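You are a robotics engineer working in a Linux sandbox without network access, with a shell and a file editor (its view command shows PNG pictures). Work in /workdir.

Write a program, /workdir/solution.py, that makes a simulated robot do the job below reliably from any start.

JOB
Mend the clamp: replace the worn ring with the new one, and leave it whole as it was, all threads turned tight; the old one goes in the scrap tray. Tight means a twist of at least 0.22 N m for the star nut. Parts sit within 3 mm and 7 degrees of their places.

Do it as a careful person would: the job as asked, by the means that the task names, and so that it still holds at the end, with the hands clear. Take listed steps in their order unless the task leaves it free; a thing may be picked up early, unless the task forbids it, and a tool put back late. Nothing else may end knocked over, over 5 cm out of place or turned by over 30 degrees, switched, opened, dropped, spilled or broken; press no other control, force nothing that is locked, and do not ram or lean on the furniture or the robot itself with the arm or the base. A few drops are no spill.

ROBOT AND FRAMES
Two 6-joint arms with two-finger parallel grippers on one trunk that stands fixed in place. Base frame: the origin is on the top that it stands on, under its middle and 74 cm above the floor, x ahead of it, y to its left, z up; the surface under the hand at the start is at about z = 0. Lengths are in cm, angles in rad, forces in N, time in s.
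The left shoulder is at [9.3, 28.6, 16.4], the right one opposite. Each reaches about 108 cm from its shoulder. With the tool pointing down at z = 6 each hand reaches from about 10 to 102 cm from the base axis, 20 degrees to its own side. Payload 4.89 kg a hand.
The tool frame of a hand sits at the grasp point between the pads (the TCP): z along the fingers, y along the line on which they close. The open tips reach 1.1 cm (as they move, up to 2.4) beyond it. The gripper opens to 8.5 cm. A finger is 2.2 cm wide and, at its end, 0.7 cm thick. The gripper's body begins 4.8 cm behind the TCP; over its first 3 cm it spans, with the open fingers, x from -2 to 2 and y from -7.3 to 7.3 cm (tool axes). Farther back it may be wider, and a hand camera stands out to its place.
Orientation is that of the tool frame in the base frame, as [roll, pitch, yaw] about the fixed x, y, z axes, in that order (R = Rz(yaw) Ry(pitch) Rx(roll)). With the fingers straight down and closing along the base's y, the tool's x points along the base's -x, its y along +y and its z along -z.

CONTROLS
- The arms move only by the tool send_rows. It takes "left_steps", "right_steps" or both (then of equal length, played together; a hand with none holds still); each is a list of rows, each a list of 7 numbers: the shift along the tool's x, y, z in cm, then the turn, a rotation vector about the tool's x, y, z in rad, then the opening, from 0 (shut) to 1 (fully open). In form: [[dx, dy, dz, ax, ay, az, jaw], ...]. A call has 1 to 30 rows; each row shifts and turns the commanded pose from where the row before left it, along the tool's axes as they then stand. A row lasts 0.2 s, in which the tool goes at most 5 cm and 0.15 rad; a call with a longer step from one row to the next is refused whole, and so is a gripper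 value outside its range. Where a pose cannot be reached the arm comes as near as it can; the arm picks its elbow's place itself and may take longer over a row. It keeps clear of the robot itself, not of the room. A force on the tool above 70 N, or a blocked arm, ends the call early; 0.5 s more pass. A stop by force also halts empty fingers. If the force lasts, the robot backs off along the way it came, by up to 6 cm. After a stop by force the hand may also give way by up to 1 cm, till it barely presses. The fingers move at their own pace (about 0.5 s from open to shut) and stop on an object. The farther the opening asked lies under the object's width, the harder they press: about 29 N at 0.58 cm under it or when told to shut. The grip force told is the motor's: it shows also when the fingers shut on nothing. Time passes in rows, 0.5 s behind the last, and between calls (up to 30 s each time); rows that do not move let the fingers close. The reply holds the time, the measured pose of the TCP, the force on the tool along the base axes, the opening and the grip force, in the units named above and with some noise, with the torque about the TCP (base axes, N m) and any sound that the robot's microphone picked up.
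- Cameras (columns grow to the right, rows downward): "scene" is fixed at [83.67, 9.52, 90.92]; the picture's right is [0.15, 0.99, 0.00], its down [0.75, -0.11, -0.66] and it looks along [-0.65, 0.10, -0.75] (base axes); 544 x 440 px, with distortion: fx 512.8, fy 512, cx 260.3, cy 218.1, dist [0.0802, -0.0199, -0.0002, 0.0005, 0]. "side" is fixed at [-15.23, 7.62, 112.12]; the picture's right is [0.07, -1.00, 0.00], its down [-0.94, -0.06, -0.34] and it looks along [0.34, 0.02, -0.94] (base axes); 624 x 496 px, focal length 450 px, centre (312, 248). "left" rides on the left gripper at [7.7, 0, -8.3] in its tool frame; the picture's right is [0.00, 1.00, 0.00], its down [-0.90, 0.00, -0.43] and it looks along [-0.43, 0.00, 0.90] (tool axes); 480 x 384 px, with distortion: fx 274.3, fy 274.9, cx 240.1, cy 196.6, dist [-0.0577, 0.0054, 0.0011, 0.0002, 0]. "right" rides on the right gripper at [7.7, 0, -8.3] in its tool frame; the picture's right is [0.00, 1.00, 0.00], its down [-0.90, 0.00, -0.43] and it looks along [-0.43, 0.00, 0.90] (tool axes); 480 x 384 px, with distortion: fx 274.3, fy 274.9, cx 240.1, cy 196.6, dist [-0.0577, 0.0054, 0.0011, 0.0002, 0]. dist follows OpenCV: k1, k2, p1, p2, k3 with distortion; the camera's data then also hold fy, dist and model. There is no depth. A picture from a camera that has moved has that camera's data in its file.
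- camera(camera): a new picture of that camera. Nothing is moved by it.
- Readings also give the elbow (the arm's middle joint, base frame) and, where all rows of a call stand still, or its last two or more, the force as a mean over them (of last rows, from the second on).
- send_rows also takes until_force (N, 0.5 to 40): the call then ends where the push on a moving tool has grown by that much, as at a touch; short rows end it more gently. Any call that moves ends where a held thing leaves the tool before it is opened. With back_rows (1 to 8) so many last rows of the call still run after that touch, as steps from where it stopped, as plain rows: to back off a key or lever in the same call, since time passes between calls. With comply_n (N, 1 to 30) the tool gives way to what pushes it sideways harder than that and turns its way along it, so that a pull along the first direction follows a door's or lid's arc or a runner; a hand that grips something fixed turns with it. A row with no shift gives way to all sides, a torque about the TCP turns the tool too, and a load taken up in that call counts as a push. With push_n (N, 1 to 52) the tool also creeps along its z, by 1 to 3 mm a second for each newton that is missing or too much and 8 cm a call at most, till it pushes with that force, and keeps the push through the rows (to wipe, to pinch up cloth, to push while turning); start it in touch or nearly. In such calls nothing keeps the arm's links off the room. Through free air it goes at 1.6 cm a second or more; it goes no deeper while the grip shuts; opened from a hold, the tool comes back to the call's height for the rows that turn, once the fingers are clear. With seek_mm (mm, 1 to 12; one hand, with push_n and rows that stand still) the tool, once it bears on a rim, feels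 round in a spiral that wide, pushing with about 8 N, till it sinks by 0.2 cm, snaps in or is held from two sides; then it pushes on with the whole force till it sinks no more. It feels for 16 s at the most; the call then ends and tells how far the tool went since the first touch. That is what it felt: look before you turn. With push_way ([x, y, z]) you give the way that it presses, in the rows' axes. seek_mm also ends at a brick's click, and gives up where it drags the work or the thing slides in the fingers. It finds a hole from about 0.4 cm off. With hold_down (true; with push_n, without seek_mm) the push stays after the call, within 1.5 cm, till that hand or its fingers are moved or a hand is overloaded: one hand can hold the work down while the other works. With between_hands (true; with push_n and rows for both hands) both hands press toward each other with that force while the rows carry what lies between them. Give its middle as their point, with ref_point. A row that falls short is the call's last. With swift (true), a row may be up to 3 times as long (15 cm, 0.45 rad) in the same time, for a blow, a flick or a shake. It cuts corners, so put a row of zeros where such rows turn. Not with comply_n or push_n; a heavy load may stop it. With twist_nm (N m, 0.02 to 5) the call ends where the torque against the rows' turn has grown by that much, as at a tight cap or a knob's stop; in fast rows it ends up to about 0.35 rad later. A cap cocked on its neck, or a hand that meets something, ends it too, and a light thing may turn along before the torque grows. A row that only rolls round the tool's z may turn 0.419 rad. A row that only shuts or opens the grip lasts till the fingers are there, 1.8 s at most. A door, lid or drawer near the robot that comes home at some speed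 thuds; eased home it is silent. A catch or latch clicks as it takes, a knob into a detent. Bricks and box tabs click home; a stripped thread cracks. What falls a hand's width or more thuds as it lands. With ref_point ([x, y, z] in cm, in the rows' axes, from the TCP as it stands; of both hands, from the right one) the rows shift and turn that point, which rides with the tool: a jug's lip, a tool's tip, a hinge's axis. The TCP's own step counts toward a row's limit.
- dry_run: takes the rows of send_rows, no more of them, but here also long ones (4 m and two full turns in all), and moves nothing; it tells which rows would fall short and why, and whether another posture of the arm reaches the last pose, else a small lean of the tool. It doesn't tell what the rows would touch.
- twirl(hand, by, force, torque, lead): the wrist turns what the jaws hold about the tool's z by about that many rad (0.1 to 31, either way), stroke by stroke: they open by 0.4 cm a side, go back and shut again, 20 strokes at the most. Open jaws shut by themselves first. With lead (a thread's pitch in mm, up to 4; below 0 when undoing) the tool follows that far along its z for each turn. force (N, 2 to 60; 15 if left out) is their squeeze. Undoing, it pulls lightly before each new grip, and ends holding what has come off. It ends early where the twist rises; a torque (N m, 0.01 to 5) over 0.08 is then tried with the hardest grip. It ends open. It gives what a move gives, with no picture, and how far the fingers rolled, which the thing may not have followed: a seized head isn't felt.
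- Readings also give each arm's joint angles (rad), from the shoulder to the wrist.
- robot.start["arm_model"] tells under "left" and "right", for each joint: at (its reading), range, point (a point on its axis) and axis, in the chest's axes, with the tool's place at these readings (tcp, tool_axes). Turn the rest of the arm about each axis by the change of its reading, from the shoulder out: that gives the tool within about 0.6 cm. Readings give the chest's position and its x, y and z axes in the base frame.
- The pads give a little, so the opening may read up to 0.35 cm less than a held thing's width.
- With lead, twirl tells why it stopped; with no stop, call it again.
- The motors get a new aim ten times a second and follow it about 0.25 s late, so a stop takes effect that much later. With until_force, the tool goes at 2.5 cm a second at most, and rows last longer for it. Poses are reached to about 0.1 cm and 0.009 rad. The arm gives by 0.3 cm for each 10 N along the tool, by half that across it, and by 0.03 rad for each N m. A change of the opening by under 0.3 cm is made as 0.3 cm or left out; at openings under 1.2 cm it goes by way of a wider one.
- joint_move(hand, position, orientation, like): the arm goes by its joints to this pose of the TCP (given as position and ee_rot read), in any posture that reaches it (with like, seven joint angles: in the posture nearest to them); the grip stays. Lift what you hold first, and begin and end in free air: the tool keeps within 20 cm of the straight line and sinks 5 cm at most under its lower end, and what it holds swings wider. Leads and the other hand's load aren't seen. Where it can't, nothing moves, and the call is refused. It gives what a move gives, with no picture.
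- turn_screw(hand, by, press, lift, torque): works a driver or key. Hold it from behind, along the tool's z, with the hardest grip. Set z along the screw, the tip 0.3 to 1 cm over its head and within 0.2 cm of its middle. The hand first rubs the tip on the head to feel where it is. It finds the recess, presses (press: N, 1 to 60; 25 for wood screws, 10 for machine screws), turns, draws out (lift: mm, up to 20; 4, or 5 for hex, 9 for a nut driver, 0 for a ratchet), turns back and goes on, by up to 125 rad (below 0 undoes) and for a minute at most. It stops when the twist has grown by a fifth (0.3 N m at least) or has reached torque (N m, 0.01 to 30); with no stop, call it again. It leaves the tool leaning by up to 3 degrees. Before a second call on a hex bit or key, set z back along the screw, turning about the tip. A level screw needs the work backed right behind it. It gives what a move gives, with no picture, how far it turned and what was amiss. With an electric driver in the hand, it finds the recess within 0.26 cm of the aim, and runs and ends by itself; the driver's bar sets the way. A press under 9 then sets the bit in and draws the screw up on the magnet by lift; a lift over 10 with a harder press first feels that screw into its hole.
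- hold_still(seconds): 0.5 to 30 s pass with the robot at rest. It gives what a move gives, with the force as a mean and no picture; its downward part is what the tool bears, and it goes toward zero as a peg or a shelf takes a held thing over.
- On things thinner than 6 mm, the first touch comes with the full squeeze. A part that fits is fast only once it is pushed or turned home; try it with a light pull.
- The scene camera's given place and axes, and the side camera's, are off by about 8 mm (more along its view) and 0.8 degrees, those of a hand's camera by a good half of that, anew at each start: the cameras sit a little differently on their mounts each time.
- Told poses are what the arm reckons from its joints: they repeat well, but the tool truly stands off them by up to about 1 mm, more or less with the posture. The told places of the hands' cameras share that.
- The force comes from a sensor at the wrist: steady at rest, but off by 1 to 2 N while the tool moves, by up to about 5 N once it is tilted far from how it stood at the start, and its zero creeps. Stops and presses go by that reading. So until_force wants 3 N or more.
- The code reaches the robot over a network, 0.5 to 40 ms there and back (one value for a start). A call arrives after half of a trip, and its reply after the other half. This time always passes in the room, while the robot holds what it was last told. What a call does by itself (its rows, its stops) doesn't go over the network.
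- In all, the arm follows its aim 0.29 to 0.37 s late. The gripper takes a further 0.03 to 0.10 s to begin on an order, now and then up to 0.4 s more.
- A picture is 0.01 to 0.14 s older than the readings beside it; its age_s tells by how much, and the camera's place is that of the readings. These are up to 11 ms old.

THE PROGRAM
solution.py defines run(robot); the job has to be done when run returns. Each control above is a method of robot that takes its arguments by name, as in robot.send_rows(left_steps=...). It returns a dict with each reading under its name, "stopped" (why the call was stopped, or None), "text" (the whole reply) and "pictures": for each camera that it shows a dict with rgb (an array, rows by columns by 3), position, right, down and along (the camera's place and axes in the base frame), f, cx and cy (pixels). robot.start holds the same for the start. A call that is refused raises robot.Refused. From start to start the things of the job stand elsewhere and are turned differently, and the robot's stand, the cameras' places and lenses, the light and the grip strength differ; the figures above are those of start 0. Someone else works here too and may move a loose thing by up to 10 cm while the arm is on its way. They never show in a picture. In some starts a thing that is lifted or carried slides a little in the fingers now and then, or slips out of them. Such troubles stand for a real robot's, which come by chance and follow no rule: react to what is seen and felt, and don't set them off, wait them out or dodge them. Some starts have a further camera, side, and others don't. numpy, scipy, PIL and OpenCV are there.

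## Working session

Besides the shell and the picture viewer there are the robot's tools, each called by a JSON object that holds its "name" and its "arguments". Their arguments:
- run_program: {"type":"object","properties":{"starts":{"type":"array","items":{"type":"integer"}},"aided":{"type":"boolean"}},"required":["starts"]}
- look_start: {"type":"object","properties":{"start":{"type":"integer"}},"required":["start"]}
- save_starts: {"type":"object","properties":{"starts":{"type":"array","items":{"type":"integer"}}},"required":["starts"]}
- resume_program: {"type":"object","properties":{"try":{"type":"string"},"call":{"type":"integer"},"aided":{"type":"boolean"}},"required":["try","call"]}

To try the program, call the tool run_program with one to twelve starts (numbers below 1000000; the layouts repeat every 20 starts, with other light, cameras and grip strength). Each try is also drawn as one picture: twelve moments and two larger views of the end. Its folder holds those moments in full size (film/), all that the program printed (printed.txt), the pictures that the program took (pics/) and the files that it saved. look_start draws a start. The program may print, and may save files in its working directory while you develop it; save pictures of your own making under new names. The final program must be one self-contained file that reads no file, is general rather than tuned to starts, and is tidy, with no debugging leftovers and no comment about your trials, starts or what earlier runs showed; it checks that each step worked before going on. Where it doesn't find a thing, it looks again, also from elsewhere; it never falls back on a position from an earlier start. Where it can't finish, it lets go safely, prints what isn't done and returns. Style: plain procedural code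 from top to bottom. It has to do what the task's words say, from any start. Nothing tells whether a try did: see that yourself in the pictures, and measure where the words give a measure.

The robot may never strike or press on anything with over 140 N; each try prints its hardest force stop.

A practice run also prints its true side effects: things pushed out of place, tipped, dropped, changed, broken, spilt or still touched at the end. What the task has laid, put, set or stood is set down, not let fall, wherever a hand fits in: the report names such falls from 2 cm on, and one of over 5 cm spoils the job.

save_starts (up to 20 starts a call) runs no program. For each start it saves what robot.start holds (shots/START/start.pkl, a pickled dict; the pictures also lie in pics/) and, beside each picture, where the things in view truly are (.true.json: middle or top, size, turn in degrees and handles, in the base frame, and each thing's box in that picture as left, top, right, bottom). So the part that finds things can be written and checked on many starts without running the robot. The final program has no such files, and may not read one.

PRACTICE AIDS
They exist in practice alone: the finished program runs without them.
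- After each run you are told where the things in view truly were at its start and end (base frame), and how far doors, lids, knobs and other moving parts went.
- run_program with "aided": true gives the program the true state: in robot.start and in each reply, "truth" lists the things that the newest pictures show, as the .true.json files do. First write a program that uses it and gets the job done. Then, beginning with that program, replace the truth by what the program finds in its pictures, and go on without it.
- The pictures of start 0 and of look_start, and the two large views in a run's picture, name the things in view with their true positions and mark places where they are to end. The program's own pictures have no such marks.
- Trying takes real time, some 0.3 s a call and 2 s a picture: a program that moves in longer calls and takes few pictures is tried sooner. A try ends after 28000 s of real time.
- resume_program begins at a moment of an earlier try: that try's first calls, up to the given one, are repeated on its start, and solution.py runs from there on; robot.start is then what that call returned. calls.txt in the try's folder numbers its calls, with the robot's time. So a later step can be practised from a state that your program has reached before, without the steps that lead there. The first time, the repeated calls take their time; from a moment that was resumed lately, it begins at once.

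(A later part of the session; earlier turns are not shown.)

```bash
cd /workdir && ls runs/038_start567/pics | head -120 | tr '\n' ' '; echo; sed -n 80,110p solution.py; sed -n 835,900p solution.py; sed -n 1040,1178p solution.py
```

```text
000_left.json 000_left.png 000_right.json 000_right.png 000_scene.json 000_scene.png 000_side.json 000_side.png 006_left.json 006_left.png 009_left.json 009_left.png 012_left.json 012_left.png 017_left.json 017_left.png 020_left.json 020_left.png 022_left.json 022_left.png 025_left.json 025_left.png 027_left.json 027_left.png 030_left.json 030_left.png 053_left.json 053_left.png 070_left.json 070_left.png 087_left.json 087_left.png 099_left.json 099_left.png 101_left.json 101_left.png 108_left.json 108_left.png 116_left.json 116_left.png 118_left.json 118_left.png 120_left.json 120_left.png 125_left.json 125_left.png 134_left.json 134_left.png 139_left.json 139_left.png 141_left.json 141_left.png 152_left.json 152_left.png 155_left.json 155_left.png 158_left.json 158_left.png 161_left.json 161_left.png 165_left.json 165_left.png 168_left.json 168_left.png 175_left.json 175_left.png 178_left.json 178_left.png 181_left.json 181_left.png 186_left.json 186_left.png 188_left.json 188_left.png 235_left.json 235_left.png 238_left.json 238_left.png 241_left.json 241_left.png 246_left.json 246_left.png 248_left.json 248_left.png 250_left.json 250_left.png 256_left.json 256_left.png 270_left.json 270_left.png 276_left.json 276_left.png 278_left.json 278_left.png 280_left.json 280_left.png 285_left.json 285_left.png 293_left.json 293_left.png 298_left.json 298_left.png 300_left.json 300_left.png 302_left.json 302_left.png 307_left.json 307_left.png 327_left.json 327_left.png 

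# seat: the height of its top on the clamp. grip: where the TCP holds it, ahead of and over its frame.
# width, opening: of the jaws on it and round it. step: the turn between two like grips.
RING = [(circle(1.79), -0.05, -1.35, True), (circle(1.05), -0.05, -1.35, False)]
NUT = thing('star nut', 'green',
            [(circle(1.765, 0.185), 0, -1.4, True), (circle(0.9), -1.4, -2.4, True), (circle(0.4), -1.4, -2.4, False)],
            level(range(0, 60, 6)) + tipped((20, 46, 68, 90, 135, 158), (-20, 0, 20)) + level(range(0, 60, 6), 180),
            seat=14.6, grip=(0, 0.5), width=3.7, opening=5.8, step=math.pi / 3)
ARM = thing('clamp arm', 'grey',
            [(polygon([(8.65, 0.91), (3.2, 1.31), (-0.95, 1.31), (-1.5, 0.76)]), 0, -1.8, True),
             (polygon([(0.72, 0.72), (-0.72, 0.72)]), 0, -1.8, False),
             (circle(0.5) + [7.7, 0], 0.5, 0, True), (circle(0.28) + [7.7, 0], 1.2, 0.5, True)],
            level(range(0, 360, 4)) + tipped((-12, 12, 172), (90,), 4) + tipped((-90, 90), step=4, sector=120),
            seat=12.2, grip=(2.5, 0.75), width=2.6, opening=5.0, step=2 * math.pi)
GUARD = thing('chip guard', 'grey',
              [(circle(2.6), 0, -1.9, True), (circle(1.13), 0, -0.4, False), (circle(2.3), -0.4, -1.9, False)],
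              level([0]) + tipped((20, 42, 65, 90, 115, 138, 160)) + level([0], 180),
              seat=8.9, grip=(0, 0.5), width=5.2, opening=7.3, step=math.pi / 8)
WORN = thing('worn ring', 'brown', RING, level([0]) + tipped((22, 45, 68, 90)),
             seat=8.4, grip=(0, 1.35), width=3.6, opening=6.0, step=math.pi / 8)
NEW = thing('new ring', 'blue', RING, level([0]) + tipped((22, 45, 68, 90)),
            seat=8.4, grip=(0, 1.35), width=3.6, opening=6.0, step=math.pi / 8)
TRAY = thing('scrap tray', 'red', [(polygon([(6.5, 4.3), (5.8, 5), (-5.8, 5), (-6.5, 4.3)]), 0, -3, True)],
             level(range(0, 180, 4)), grip=(0, 0.15), opening=4.7, step=math.pi / 2)
PLATE = thing('clamp', 'grey', [(polygon([(11.5, 6), (-6.5, 6)]), 0, -1.2, True)], level(range(0, 360, 4)))
SCREWS = np.array([(x, y, 1.48) for x in (-5.32, 10.3) for y in (-4.8, 4.8)]
                  + [(x, y, 3.37) for x in (-2.83, 2.83) for y in (-2.42, 2.42)])
# What stands on the plate - flange, column, rod and the arm's rest - as (x, half width, height over the plate).
UPRIGHTS = [(0, 3.5, 2.2), (0, 2.7, 7.7), (0, 1.1, 11.8), (7.7, 1.1, 9.3)]

STUD_TOP, LEAFLET_TOP = 13.0, 27.0
    pad[2] = max(pad[2] + 0.6 * on_its_side(part, pose), lowest)
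    return np.r_[pad - PAD * pointing(yaw, tilt, roll)[:, 2], yaw, tilt, roll]


def opening_at(part, aim):
    """How far to open the jaws round a lying part: less where it lies close to something."""
    if part is TRAY or clearance(hand_points(aim, part.opening), part) > 0.3:
        return part.opening
    return girth(part) + 1


def hindrances(aim, near, swing=math.inf):
    """How often the hand has met something on its way to an aim like this one."""
    return sum(np.linalg.norm((aim - other)[:2]) < near and np.abs(aim - other)[3:].max() < swing
               for other in S.blocked)


def best_aim(part):
    """The aim at a lying thing that the arm reaches, that leaves room round the hand and lets it be set upright."""
    yaws = part.pose[5] + part.step * np.arange(-40, 41)
    if lean(part.pose) > 0.1 and part is not ARM:
        yaws = np.r_[yaws, math.atan2(*axis(part.pose)[1::-1]) + math.pi * np.arange(-2, 3)]
    wanted = part.pose[5] if part is GUARD else over_clamp()[3]
    options = []
    for yaw in yaws[np.abs(yaws - mid_yaw(part.pose)) < 2.9]:
        askew = abs(pointing(yaw)[:, 1] @ axis(part.pose))
        for tilt in (0,) if rolled_over(part, part.pose) else (0, 0.3, 0.6, LEANS[0][0]) if askew < 0.35 else ():
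            aim = grip_aim(part, part.pose, yaw, tilt)
            upright = upright_lean(part, aim)
            unrighted = max(np.abs(upright - np.clip(upright, *LEANS)).max() - 0.3, 0)
            gap = min(clearance(hand_points(aim, opening_at(part, aim)), part), 2)
            cost = 5 * (abs(tilt) + (gap == 0) + hindrances(aim, 0.6, 0.6)) + 10 * (askew + unrighted)
            options.append((cost - gap + 0.05 * abs(yaw - wanted), aim))
    for _, aim in sorted(options, key=merit):
        if within_reach(aim):
            return aim
    raise Trouble(f'the {part.name} is out of reach')


def approach(part, stages):
    """Lower the hand on a lying thing by stages, with a look at each: it may have been moved.

    A stage is a height over the final aim and how far off the thing may be seen from there.
    At the very bottom the camera of a leaning hand is too low to see it.
    In a cramped place the fingertips may bear on something a little short of the aim; that has to do."""
    for _ in range(6):
        aim = best_aim(part)
        travel(aim)
        if not S.held:
            set_jaws(opening_at(part, aim))
        for over, allowed in stages:
            if go(at_height(aim, min(aim[2] + over, TRAVEL)), step=1, slack=2 if over > 10 else 0.3, until_force=5):
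                S.blocked.append(aim)
                if S.tcp[2] < aim[2] + (1.3 if hindrances(aim, 0.6, 0.6) > 1 else 0.6):
                    return aim
                break
            pose = seen_lying(part, part.pose, max(6 * allowed, 2.5)) if over or not aim[4] else part.pose
            if pose is None:
                break
            swing = nearest(pose[5] - part.pose[5], 0, part.step)
            old, aim, part.pose = aim, grip_aim(part, pose, aim[3] + swing, aim[4]), pose
            if np.linalg.norm((aim - old)[:2]) > allowed or abs(swing) > allowed / 2:
                break
        else:
            go(at_height(aim, S.aim[2]), step=1)
            return aim
            push(seek)
    if S.tcp[2] > home + 0.8:
        raise Trouble(f'the {part.name} does not go down the rod')


def snap_guard():
    """Press on both sides of the guard's top with the fingertips till it clicks."""
    for depth in (0.9, 1.1, 1.3):
        if 'snap' in S.heard:
            break
        set_jaws(2.8)
        go(over_clamp(GUARD.seat + 4))
        if not feel_down(GUARD.seat + 1.5):
            raise Trouble('the chip guard is not under the fingers')
        send(at_height(S.aim, S.aim[2] - depth), 0.15)
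        send(over_clamp(GUARD.seat + 4), 0.5)
    if 'snap' not in S.heard:
        raise Trouble('the chip guard does not click')


def tighten():
    """Turn the nut down till the twist is reached twice running."""
    S.held, reached = None, 0
    for _ in range(10):
        reached = reached + 1 if 'torque asked for' in twirl(15, torque=0.3) else 0
        if reached == 2:
            return
        centre_on_stud()
    raise Trouble('the star nut does not get tight')


# ---------------------------------------------------------------- the job

def take_off(part):
    locate(part)
    if on_clamp(part):
        lift_off(part)
        park(part)


def scrap(part):
    locate(part)
    if in_tray(part):
        return
    fetch(part)
    aim = approach(TRAY, ((15, 2), (6, 0.6)))
    if not set_down(aim, TRAY.opening, 1.6):
        raise Trouble(f'the {part.name} did not get to the floor of the tray')
    part.pose = seen_lying(part, np.r_[aim[:2], part.height + 0.4, 0, 0, 0])
    rise()
    if not in_tray(part):
        raise Trouble(f'the {part.name} is not seen in the tray')


def fit(part):
    fetch(part)
    S.heard = ''
    slide_on(part)
    if part is NUT:
        tighten()
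    release(part.opening)
    if part is GUARD:
        go(over_clamp(GUARD.seat + 4), step=1)
        snap_guard()
        set_jaws(part.opening)
    rise(step=1)
    part.pose = seen_on_clamp(part)
    if part.pose is None or part.pose[2] > part.seat + 0.35:
        raise Trouble(f'the {part.name} is not seen in its seat')


def free_the_hand():
    """After a mishap: put down what is still held, open the fingers and lift them clear."""
    note(S.robot.hold_still(seconds=1))
    resume()
    if S.held:
        rise(step=0.7)
        park(S.held)
    else:
        set_jaws(min(max(S.width + 1.5, 4), 8.5))
        rise(step=1)


def persist(step, *parts):
    """Do a step; after a mishap free the hand, look where the part is now and try again."""
    for tries_left in range(5, -1, -1):
        try:
            if tries_left < 5:
                S.mishap = S.tcp
                for part in parts:
                    part.pose = None
                free_the_hand()
            return step(*parts)
        except (Trouble, S.robot.Refused) as trouble:
            if not tries_left:
                raise
            print(f'Trying again: {trouble}')


def withdraw():
    """Leave with an empty hand. A part that finds no free place is let go where it first bears."""
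    try:
        free_the_hand()
    except (Trouble, S.robot.Refused):
        if S.held and feel_down(2):
            release(S.held.opening)
    send(at_height(S.aim, OVERVIEW), 2)


def run(robot):
    S.robot, S.jaw, S.aim, S.axes = robot, 8.5, np.zeros(6), np.eye(3)
    note(robot.start)
    resume()
    lens, lens_axes = camera_pose(robot.start['pictures']['left'])
    S.mount_place, S.mount_axes = S.axes.T @ (lens - S.tcp), S.axes.T @ lens_axes
    joints = np.array(robot.start['arm_model']['left']['point']) + robot.start['chest position']
    S.pivot, S.offset = joints[0], np.linalg.norm(joints[1] - joints[0])

    steps = [('make room for the left arm', clear_right_hand),
             ('find the things', survey),
             ('unscrew the star nut', take_off, NUT),
             ('take off the clamp arm', take_off, ARM),
             ('take off the chip guard', take_off, GUARD),
             ('put the worn ring in the scrap tray', scrap, WORN),
             ('fit the new ring', fit, NEW),
             ('press the chip guard on', fit, GUARD),
             ('fit the clamp arm', fit, ARM),
             ('screw the star nut tight', fit, NUT)]
    try:
        while steps:
            persist(*steps[0][1:])
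            steps.pop(0)
        print('The clamp is mended.')
    except (Trouble, robot.Refused) as trouble:
        print(f'Stopped: {trouble}. Not done: {", ".join(step[0] for step in steps)}.')
    try:
        withdraw()
    except (Trouble, robot.Refused) as trouble:
        print(f'The hand could not be drawn clear: {trouble}.')
```

```bash
cd /workdir && cut -c1-150 runs/038_start567/calls.txt | sed -n 95,230p
```

```text
95 372.0 s send_rows
96 373.0 s send_rows
97 373.9 s send_rows
98 373.9 s camera
99 378.7 s send_rows
100 378.7 s camera
101 381.4 s send_rows
102 381.4 s camera
103 382.2 s send_rows
104 383.7 s send_rows
105 385.9 s send_rows
106 387.5 s send_rows
107 387.5 s camera
108 388.7 s send_rows
109 392.3 s send_rows
110 393.3 s hold_still
111 396.3 s send_rows
112 397.3 s hold_still
113 398.6 s send_rows
114 401.0 s send_rows
115 401.0 s camera
116 401.5 s dry_run
117 403.4 s send_rows
118 404.2 s send_rows
119 405.0 s send_rows
120 405.0 s camera
121 410.5 s send_rows
122 410.5 s camera
123 411.9 s send_rows
124 412.0 s dry_run
125 412.0 s dry_run
126 412.0 s dry_run
127 412.1 s dry_run
128 412.1 s dry_run
129 413.5 s send_rows
130 415.7 s send_rows
131 416.6 s send_rows
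132 416.6 s camera
133 419.8 s send_rows
134 420.6 s send_rows
135 420.6 s camera
136 423.9 s send_rows
137 424.7 s send_rows
138 424.7 s camera
139 430.0 s send_rows
140 433.0 s send_rows
141 433.1 s camera
142 435.7 s send_rows
143 436.9 s send_rows
144 436.9 s camera
145 438.0 s send_rows
146 443.0 s send_rows
147 443.0 s camera
148 454.7 s dry_run
149 454.7 s dry_run
150 454.7 s dry_run
151 460.9 s send_rows
152 461.8 s send_rows
153 461.8 s camera
154 465.0 s send_rows
155 465.8 s send_rows
156 465.9 s camera
157 469.1 s send_rows
158 469.9 s send_rows
159 469.9 s camera
160 472.1 s dry_run
161 476.5 s send_rows
162 477.9 s send_rows
163 478.7 s send_rows
164 478.8 s camera
165 483.9 s send_rows
166 484.0 s camera
167 486.7 s send_rows
168 487.5 s send_rows
169 489.1 s send_rows
170 491.3 s send_rows
171 494.4 s dry_run
172 494.4 s dry_run
173 494.4 s dry_run
174 494.5 s dry_run
175 494.5 s dry_run
176 494.5 s dry_run
177 494.6 s dry_run
178 494.6 s dry_run
179 494.6 s dry_run
180 494.6 s dry_run
181 494.7 s dry_run
182 494.7 s dry_run
183 494.7 s dry_run
184 494.8 s dry_run
185 494.8 s dry_run
186 494.8 s dry_run
187 494.9 s dry_run
188 494.9 s dry_run
189 494.9 s dry_run
190 494.9 s dry_run
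191 494.9 s dry_run
192 495.0 s dry_run
193 495.0 s dry_run
194 495.0 s dry_run
195 495.1 s dry_run
196 495.1 s dry_run
197 495.1 s dry_run
198 496.3 s send_rows
199 501.5 s send_rows
200 505.3 s send_rows
201 506.3 s hold_still
202 507.7 s send_rows
203 508.7 s send_rows
204 510.2 s send_rows
205 510.2 s dry_run
206 510.2 s dry_run
207 510.3 s dry_run
208 511.1 s send_rows
209 513.7 s send_rows
210 514.5 s send_rows
211 514.5 s camera
212 517.8 s send_rows
213 518.6 s send_rows
214 518.6 s camera
215 521.9 s send_rows
216 522.7 s send_rows
217 522.7 s camera
218 526.3 s dry_run
219 528.5 s send_rows
220 529.9 s send_rows
221 530.7 s send_rows
222 530.8 s camera
223 536.3 s send_rows
224 536.4 s camera
225 539.0 s send_rows
226 539.1 s camera
227 540.0 s send_rows
228 541.4 s send_rows
229 543.6 s send_rows
230 546.6 s send_rows
```

```bash
cd /workdir && python3 - <<'E'
from PIL import Image, ImageDraw
names=['017','022','087','099','101','152','155','158','161','165','168','181','235','241','256','327']
W=Image.new('RGB',(480*4,384*4))
for i,n in enumerate(names):
    im=Image.open(f'runs/038_start567/pics/{n}_left.png').convert('RGB')
    ImageDraw.Draw(im).text((4,4),n,fill=(255,0,0))
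    W.paste(im,(480*(i%4),384*(i//4)))
W.save('v/guard_check_567.png')
E
```

```text
(no output)
```

View /workdir/v/guard_check_567.png

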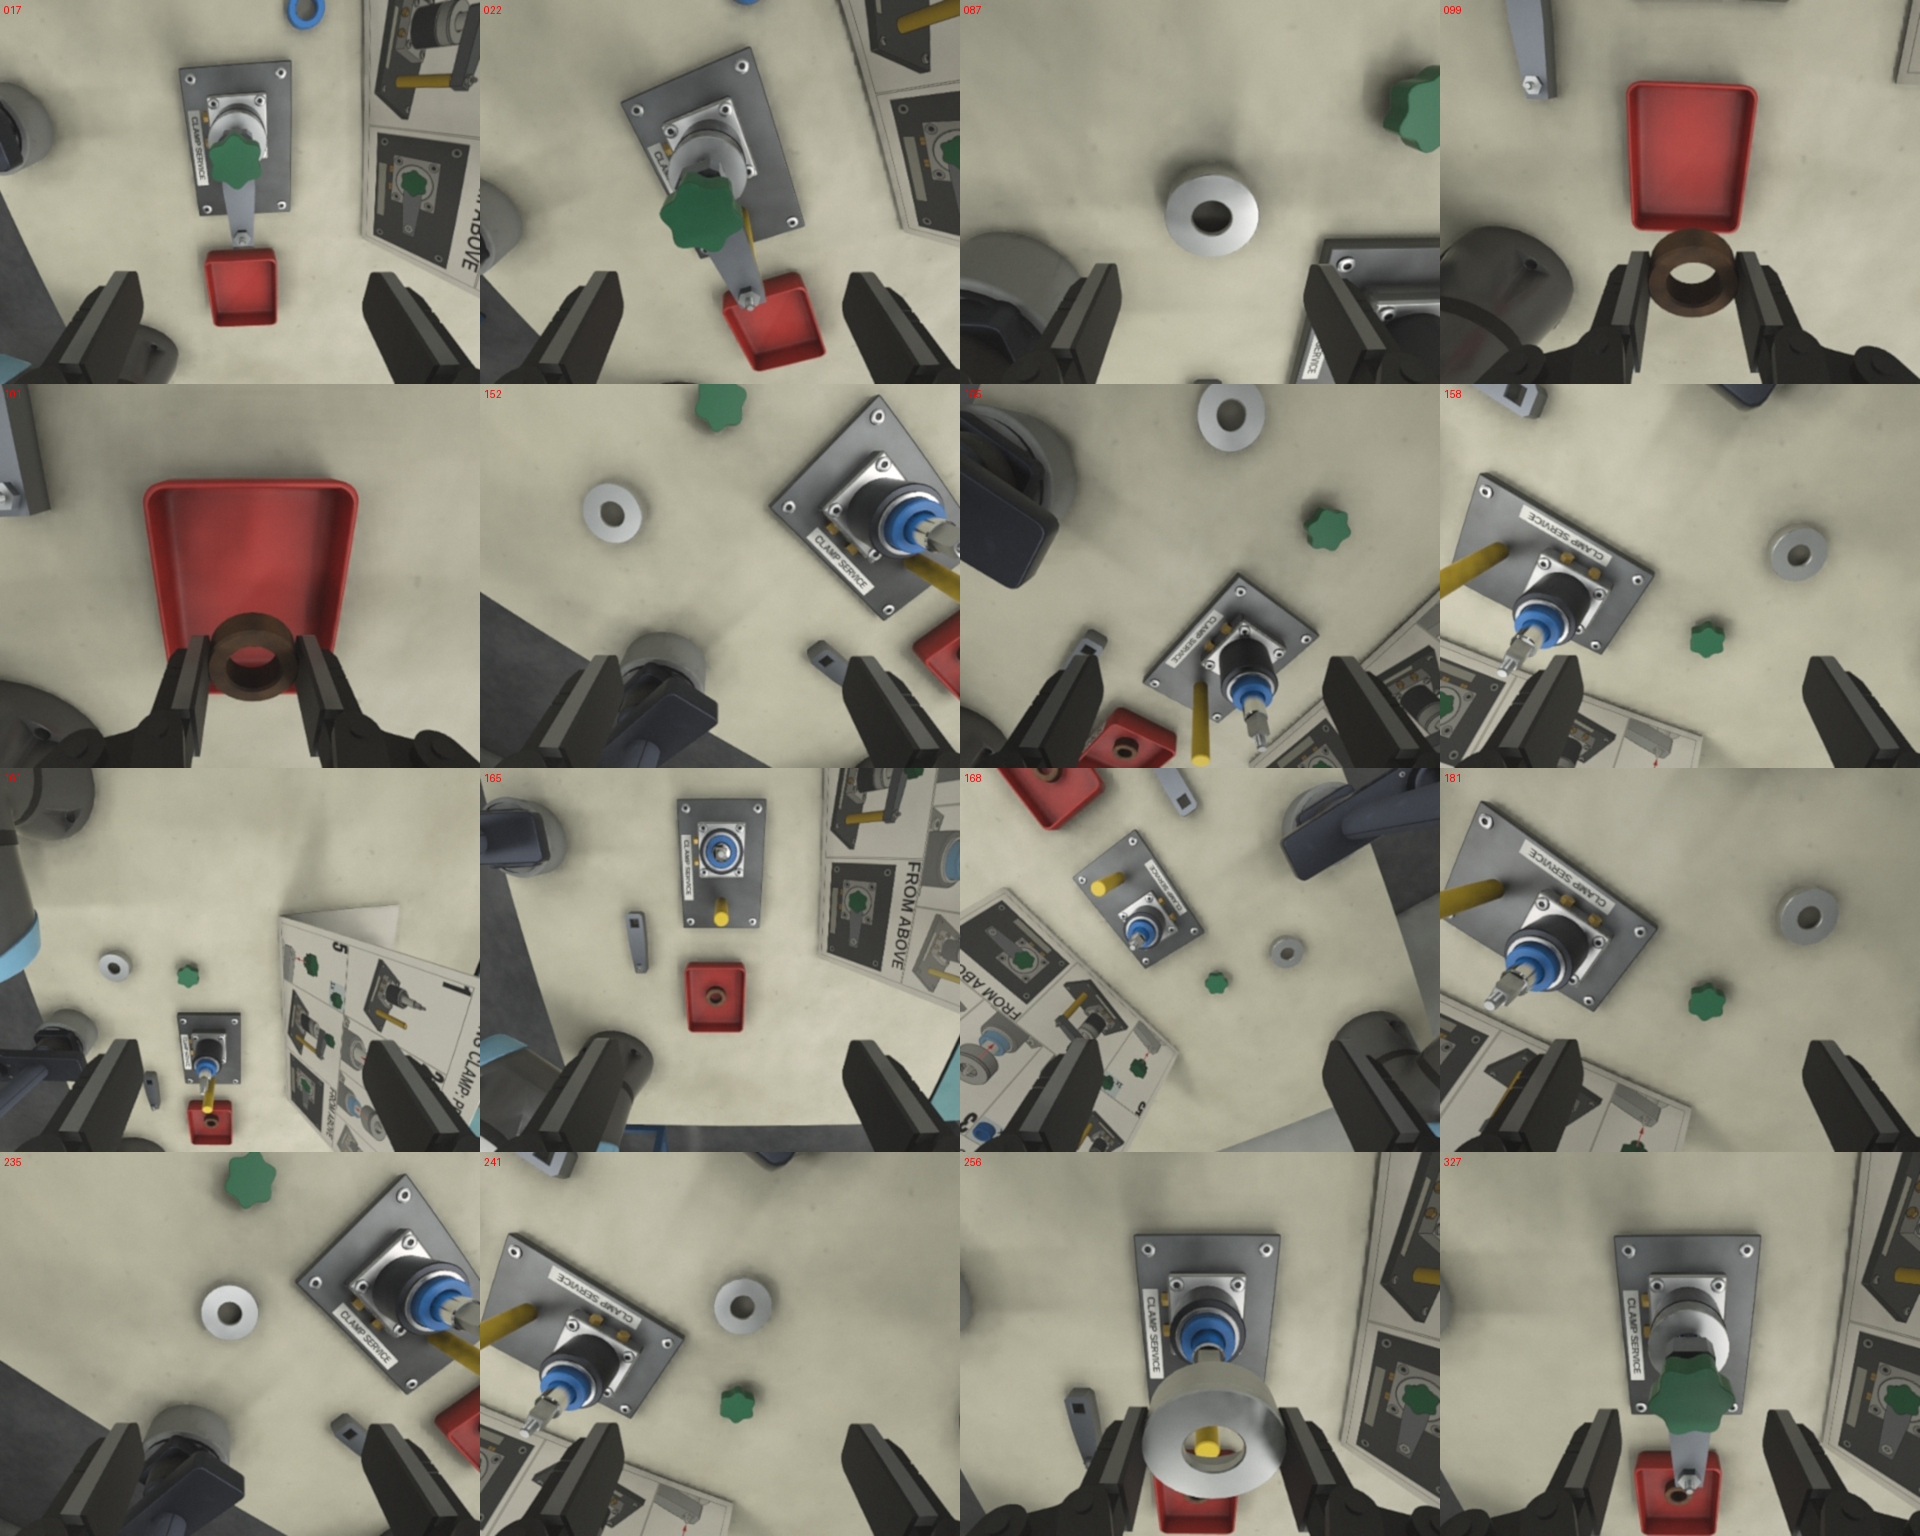

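```bash
cd /workdir && python3 - <<'E'
from PIL import Image, ImageDraw
import glob, numpy as np
starts=[515,516,517,518,519,520,521,522,544,567]
tiles=[]
for s in starts:
    p=sorted(glob.glob(f'runs/038_start{s}/pics/*_left.png'))[-1]
    tiles.append((f'{s} last',p))
ps=sorted(glob.glob('runs/038_start516/pics/*_left.png'))
def blue(p):
    a=np.asarray(Image.open(p).convert('RGB')).astype(int)[100:330,150:330]
    return int(((a[...,2]>a[...,0]+50)&(a[...,2]>a[...,1]+20)).sum())
b=[i for i,p in enumerate(ps) if blue(p)>300]
for i in (b[-1],b[-1]+1):
    tiles.append(('516 '+ps[i][-12:-4],ps[i]))
W=Image.new('RGB',(480*4,384*3))
for i,(n,p) in enumerate(tiles):
    im=Image.open(p).convert('RGB')
    ImageDraw.Draw(im).text((4,4),n,fill=(255,0,0))
    W.paste(im,(480*(i%4),384*(i//4)))
W.save('v/end_check_038.png')
E
cmp solution.py runs/038_start567/solution.py && echo "solution.py is the program that was run"
```

```text
solution.py is the program that was run
```

View /workdir/v/end_check_038.png

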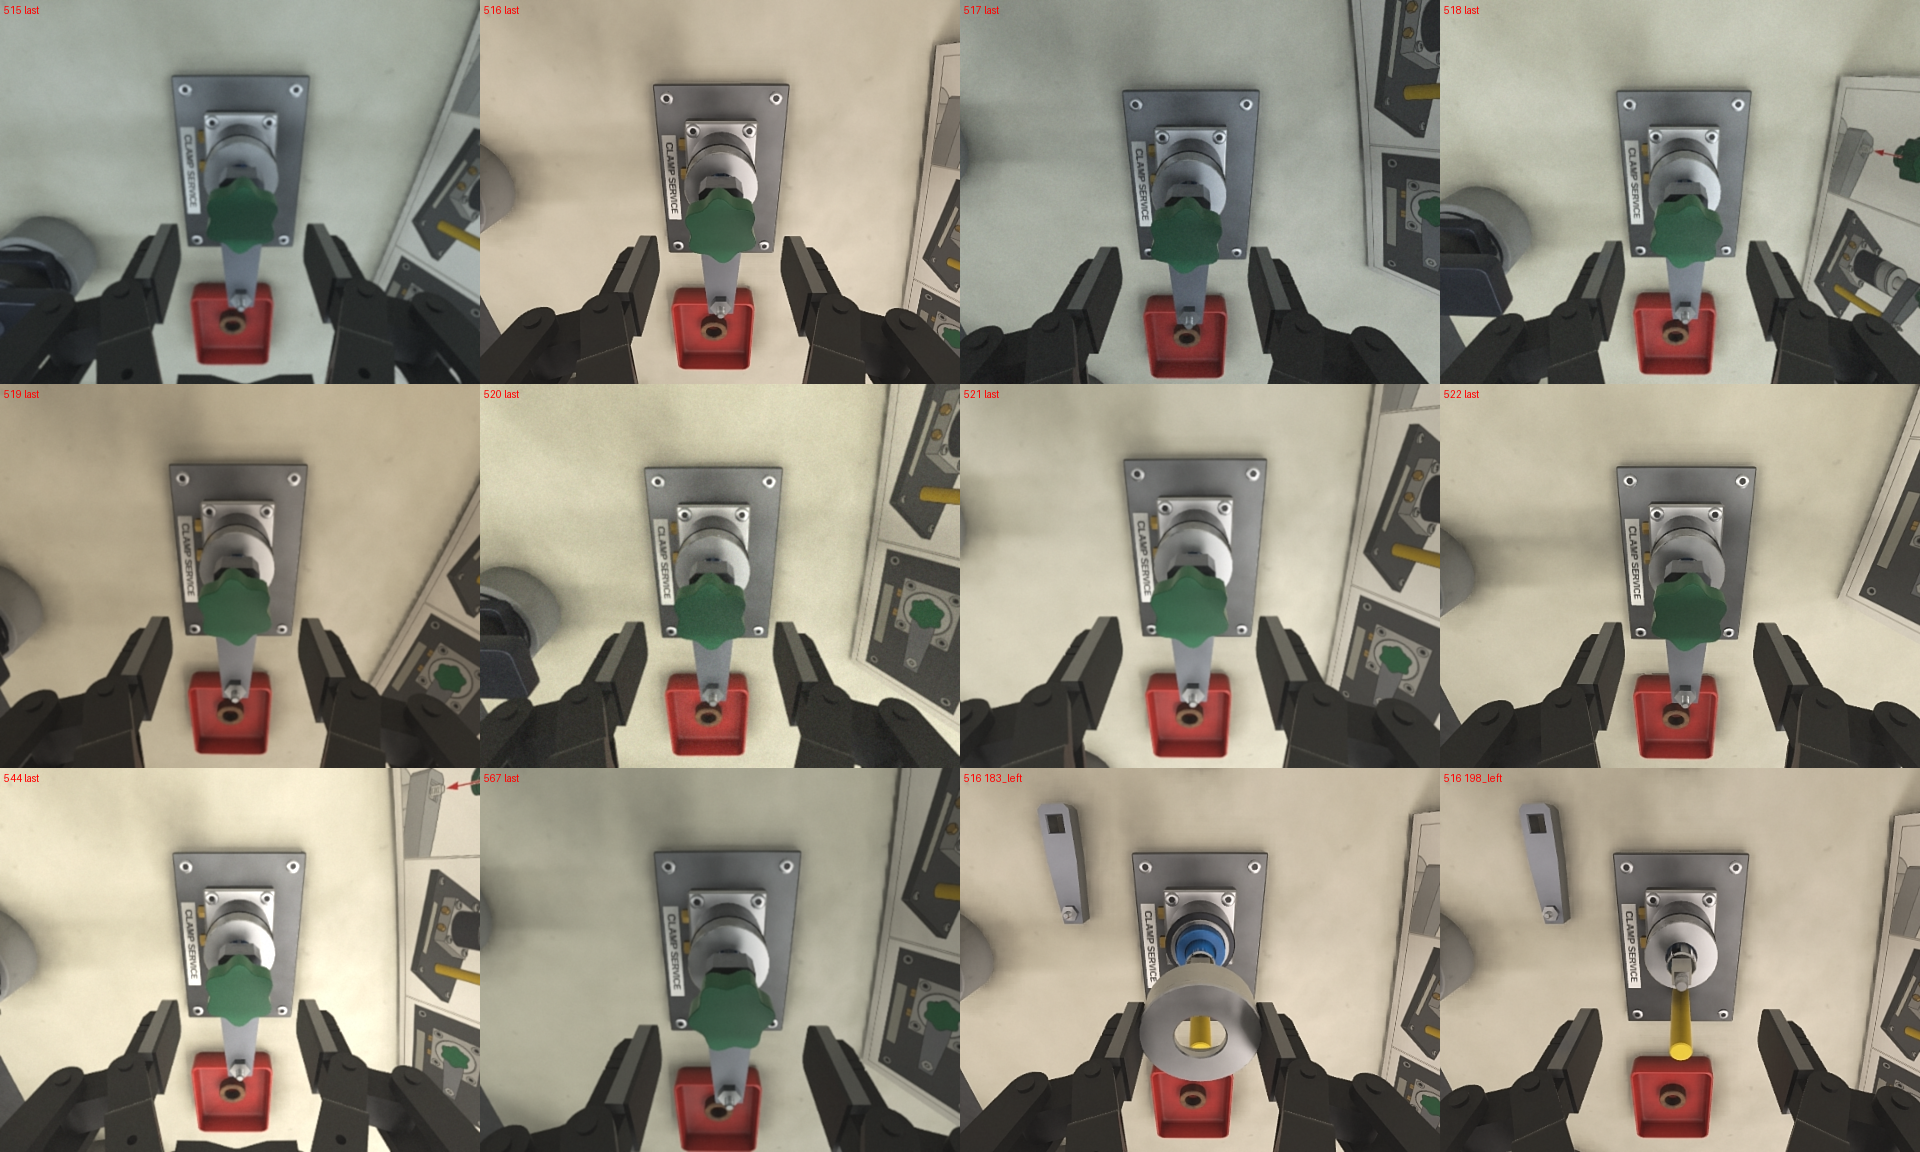

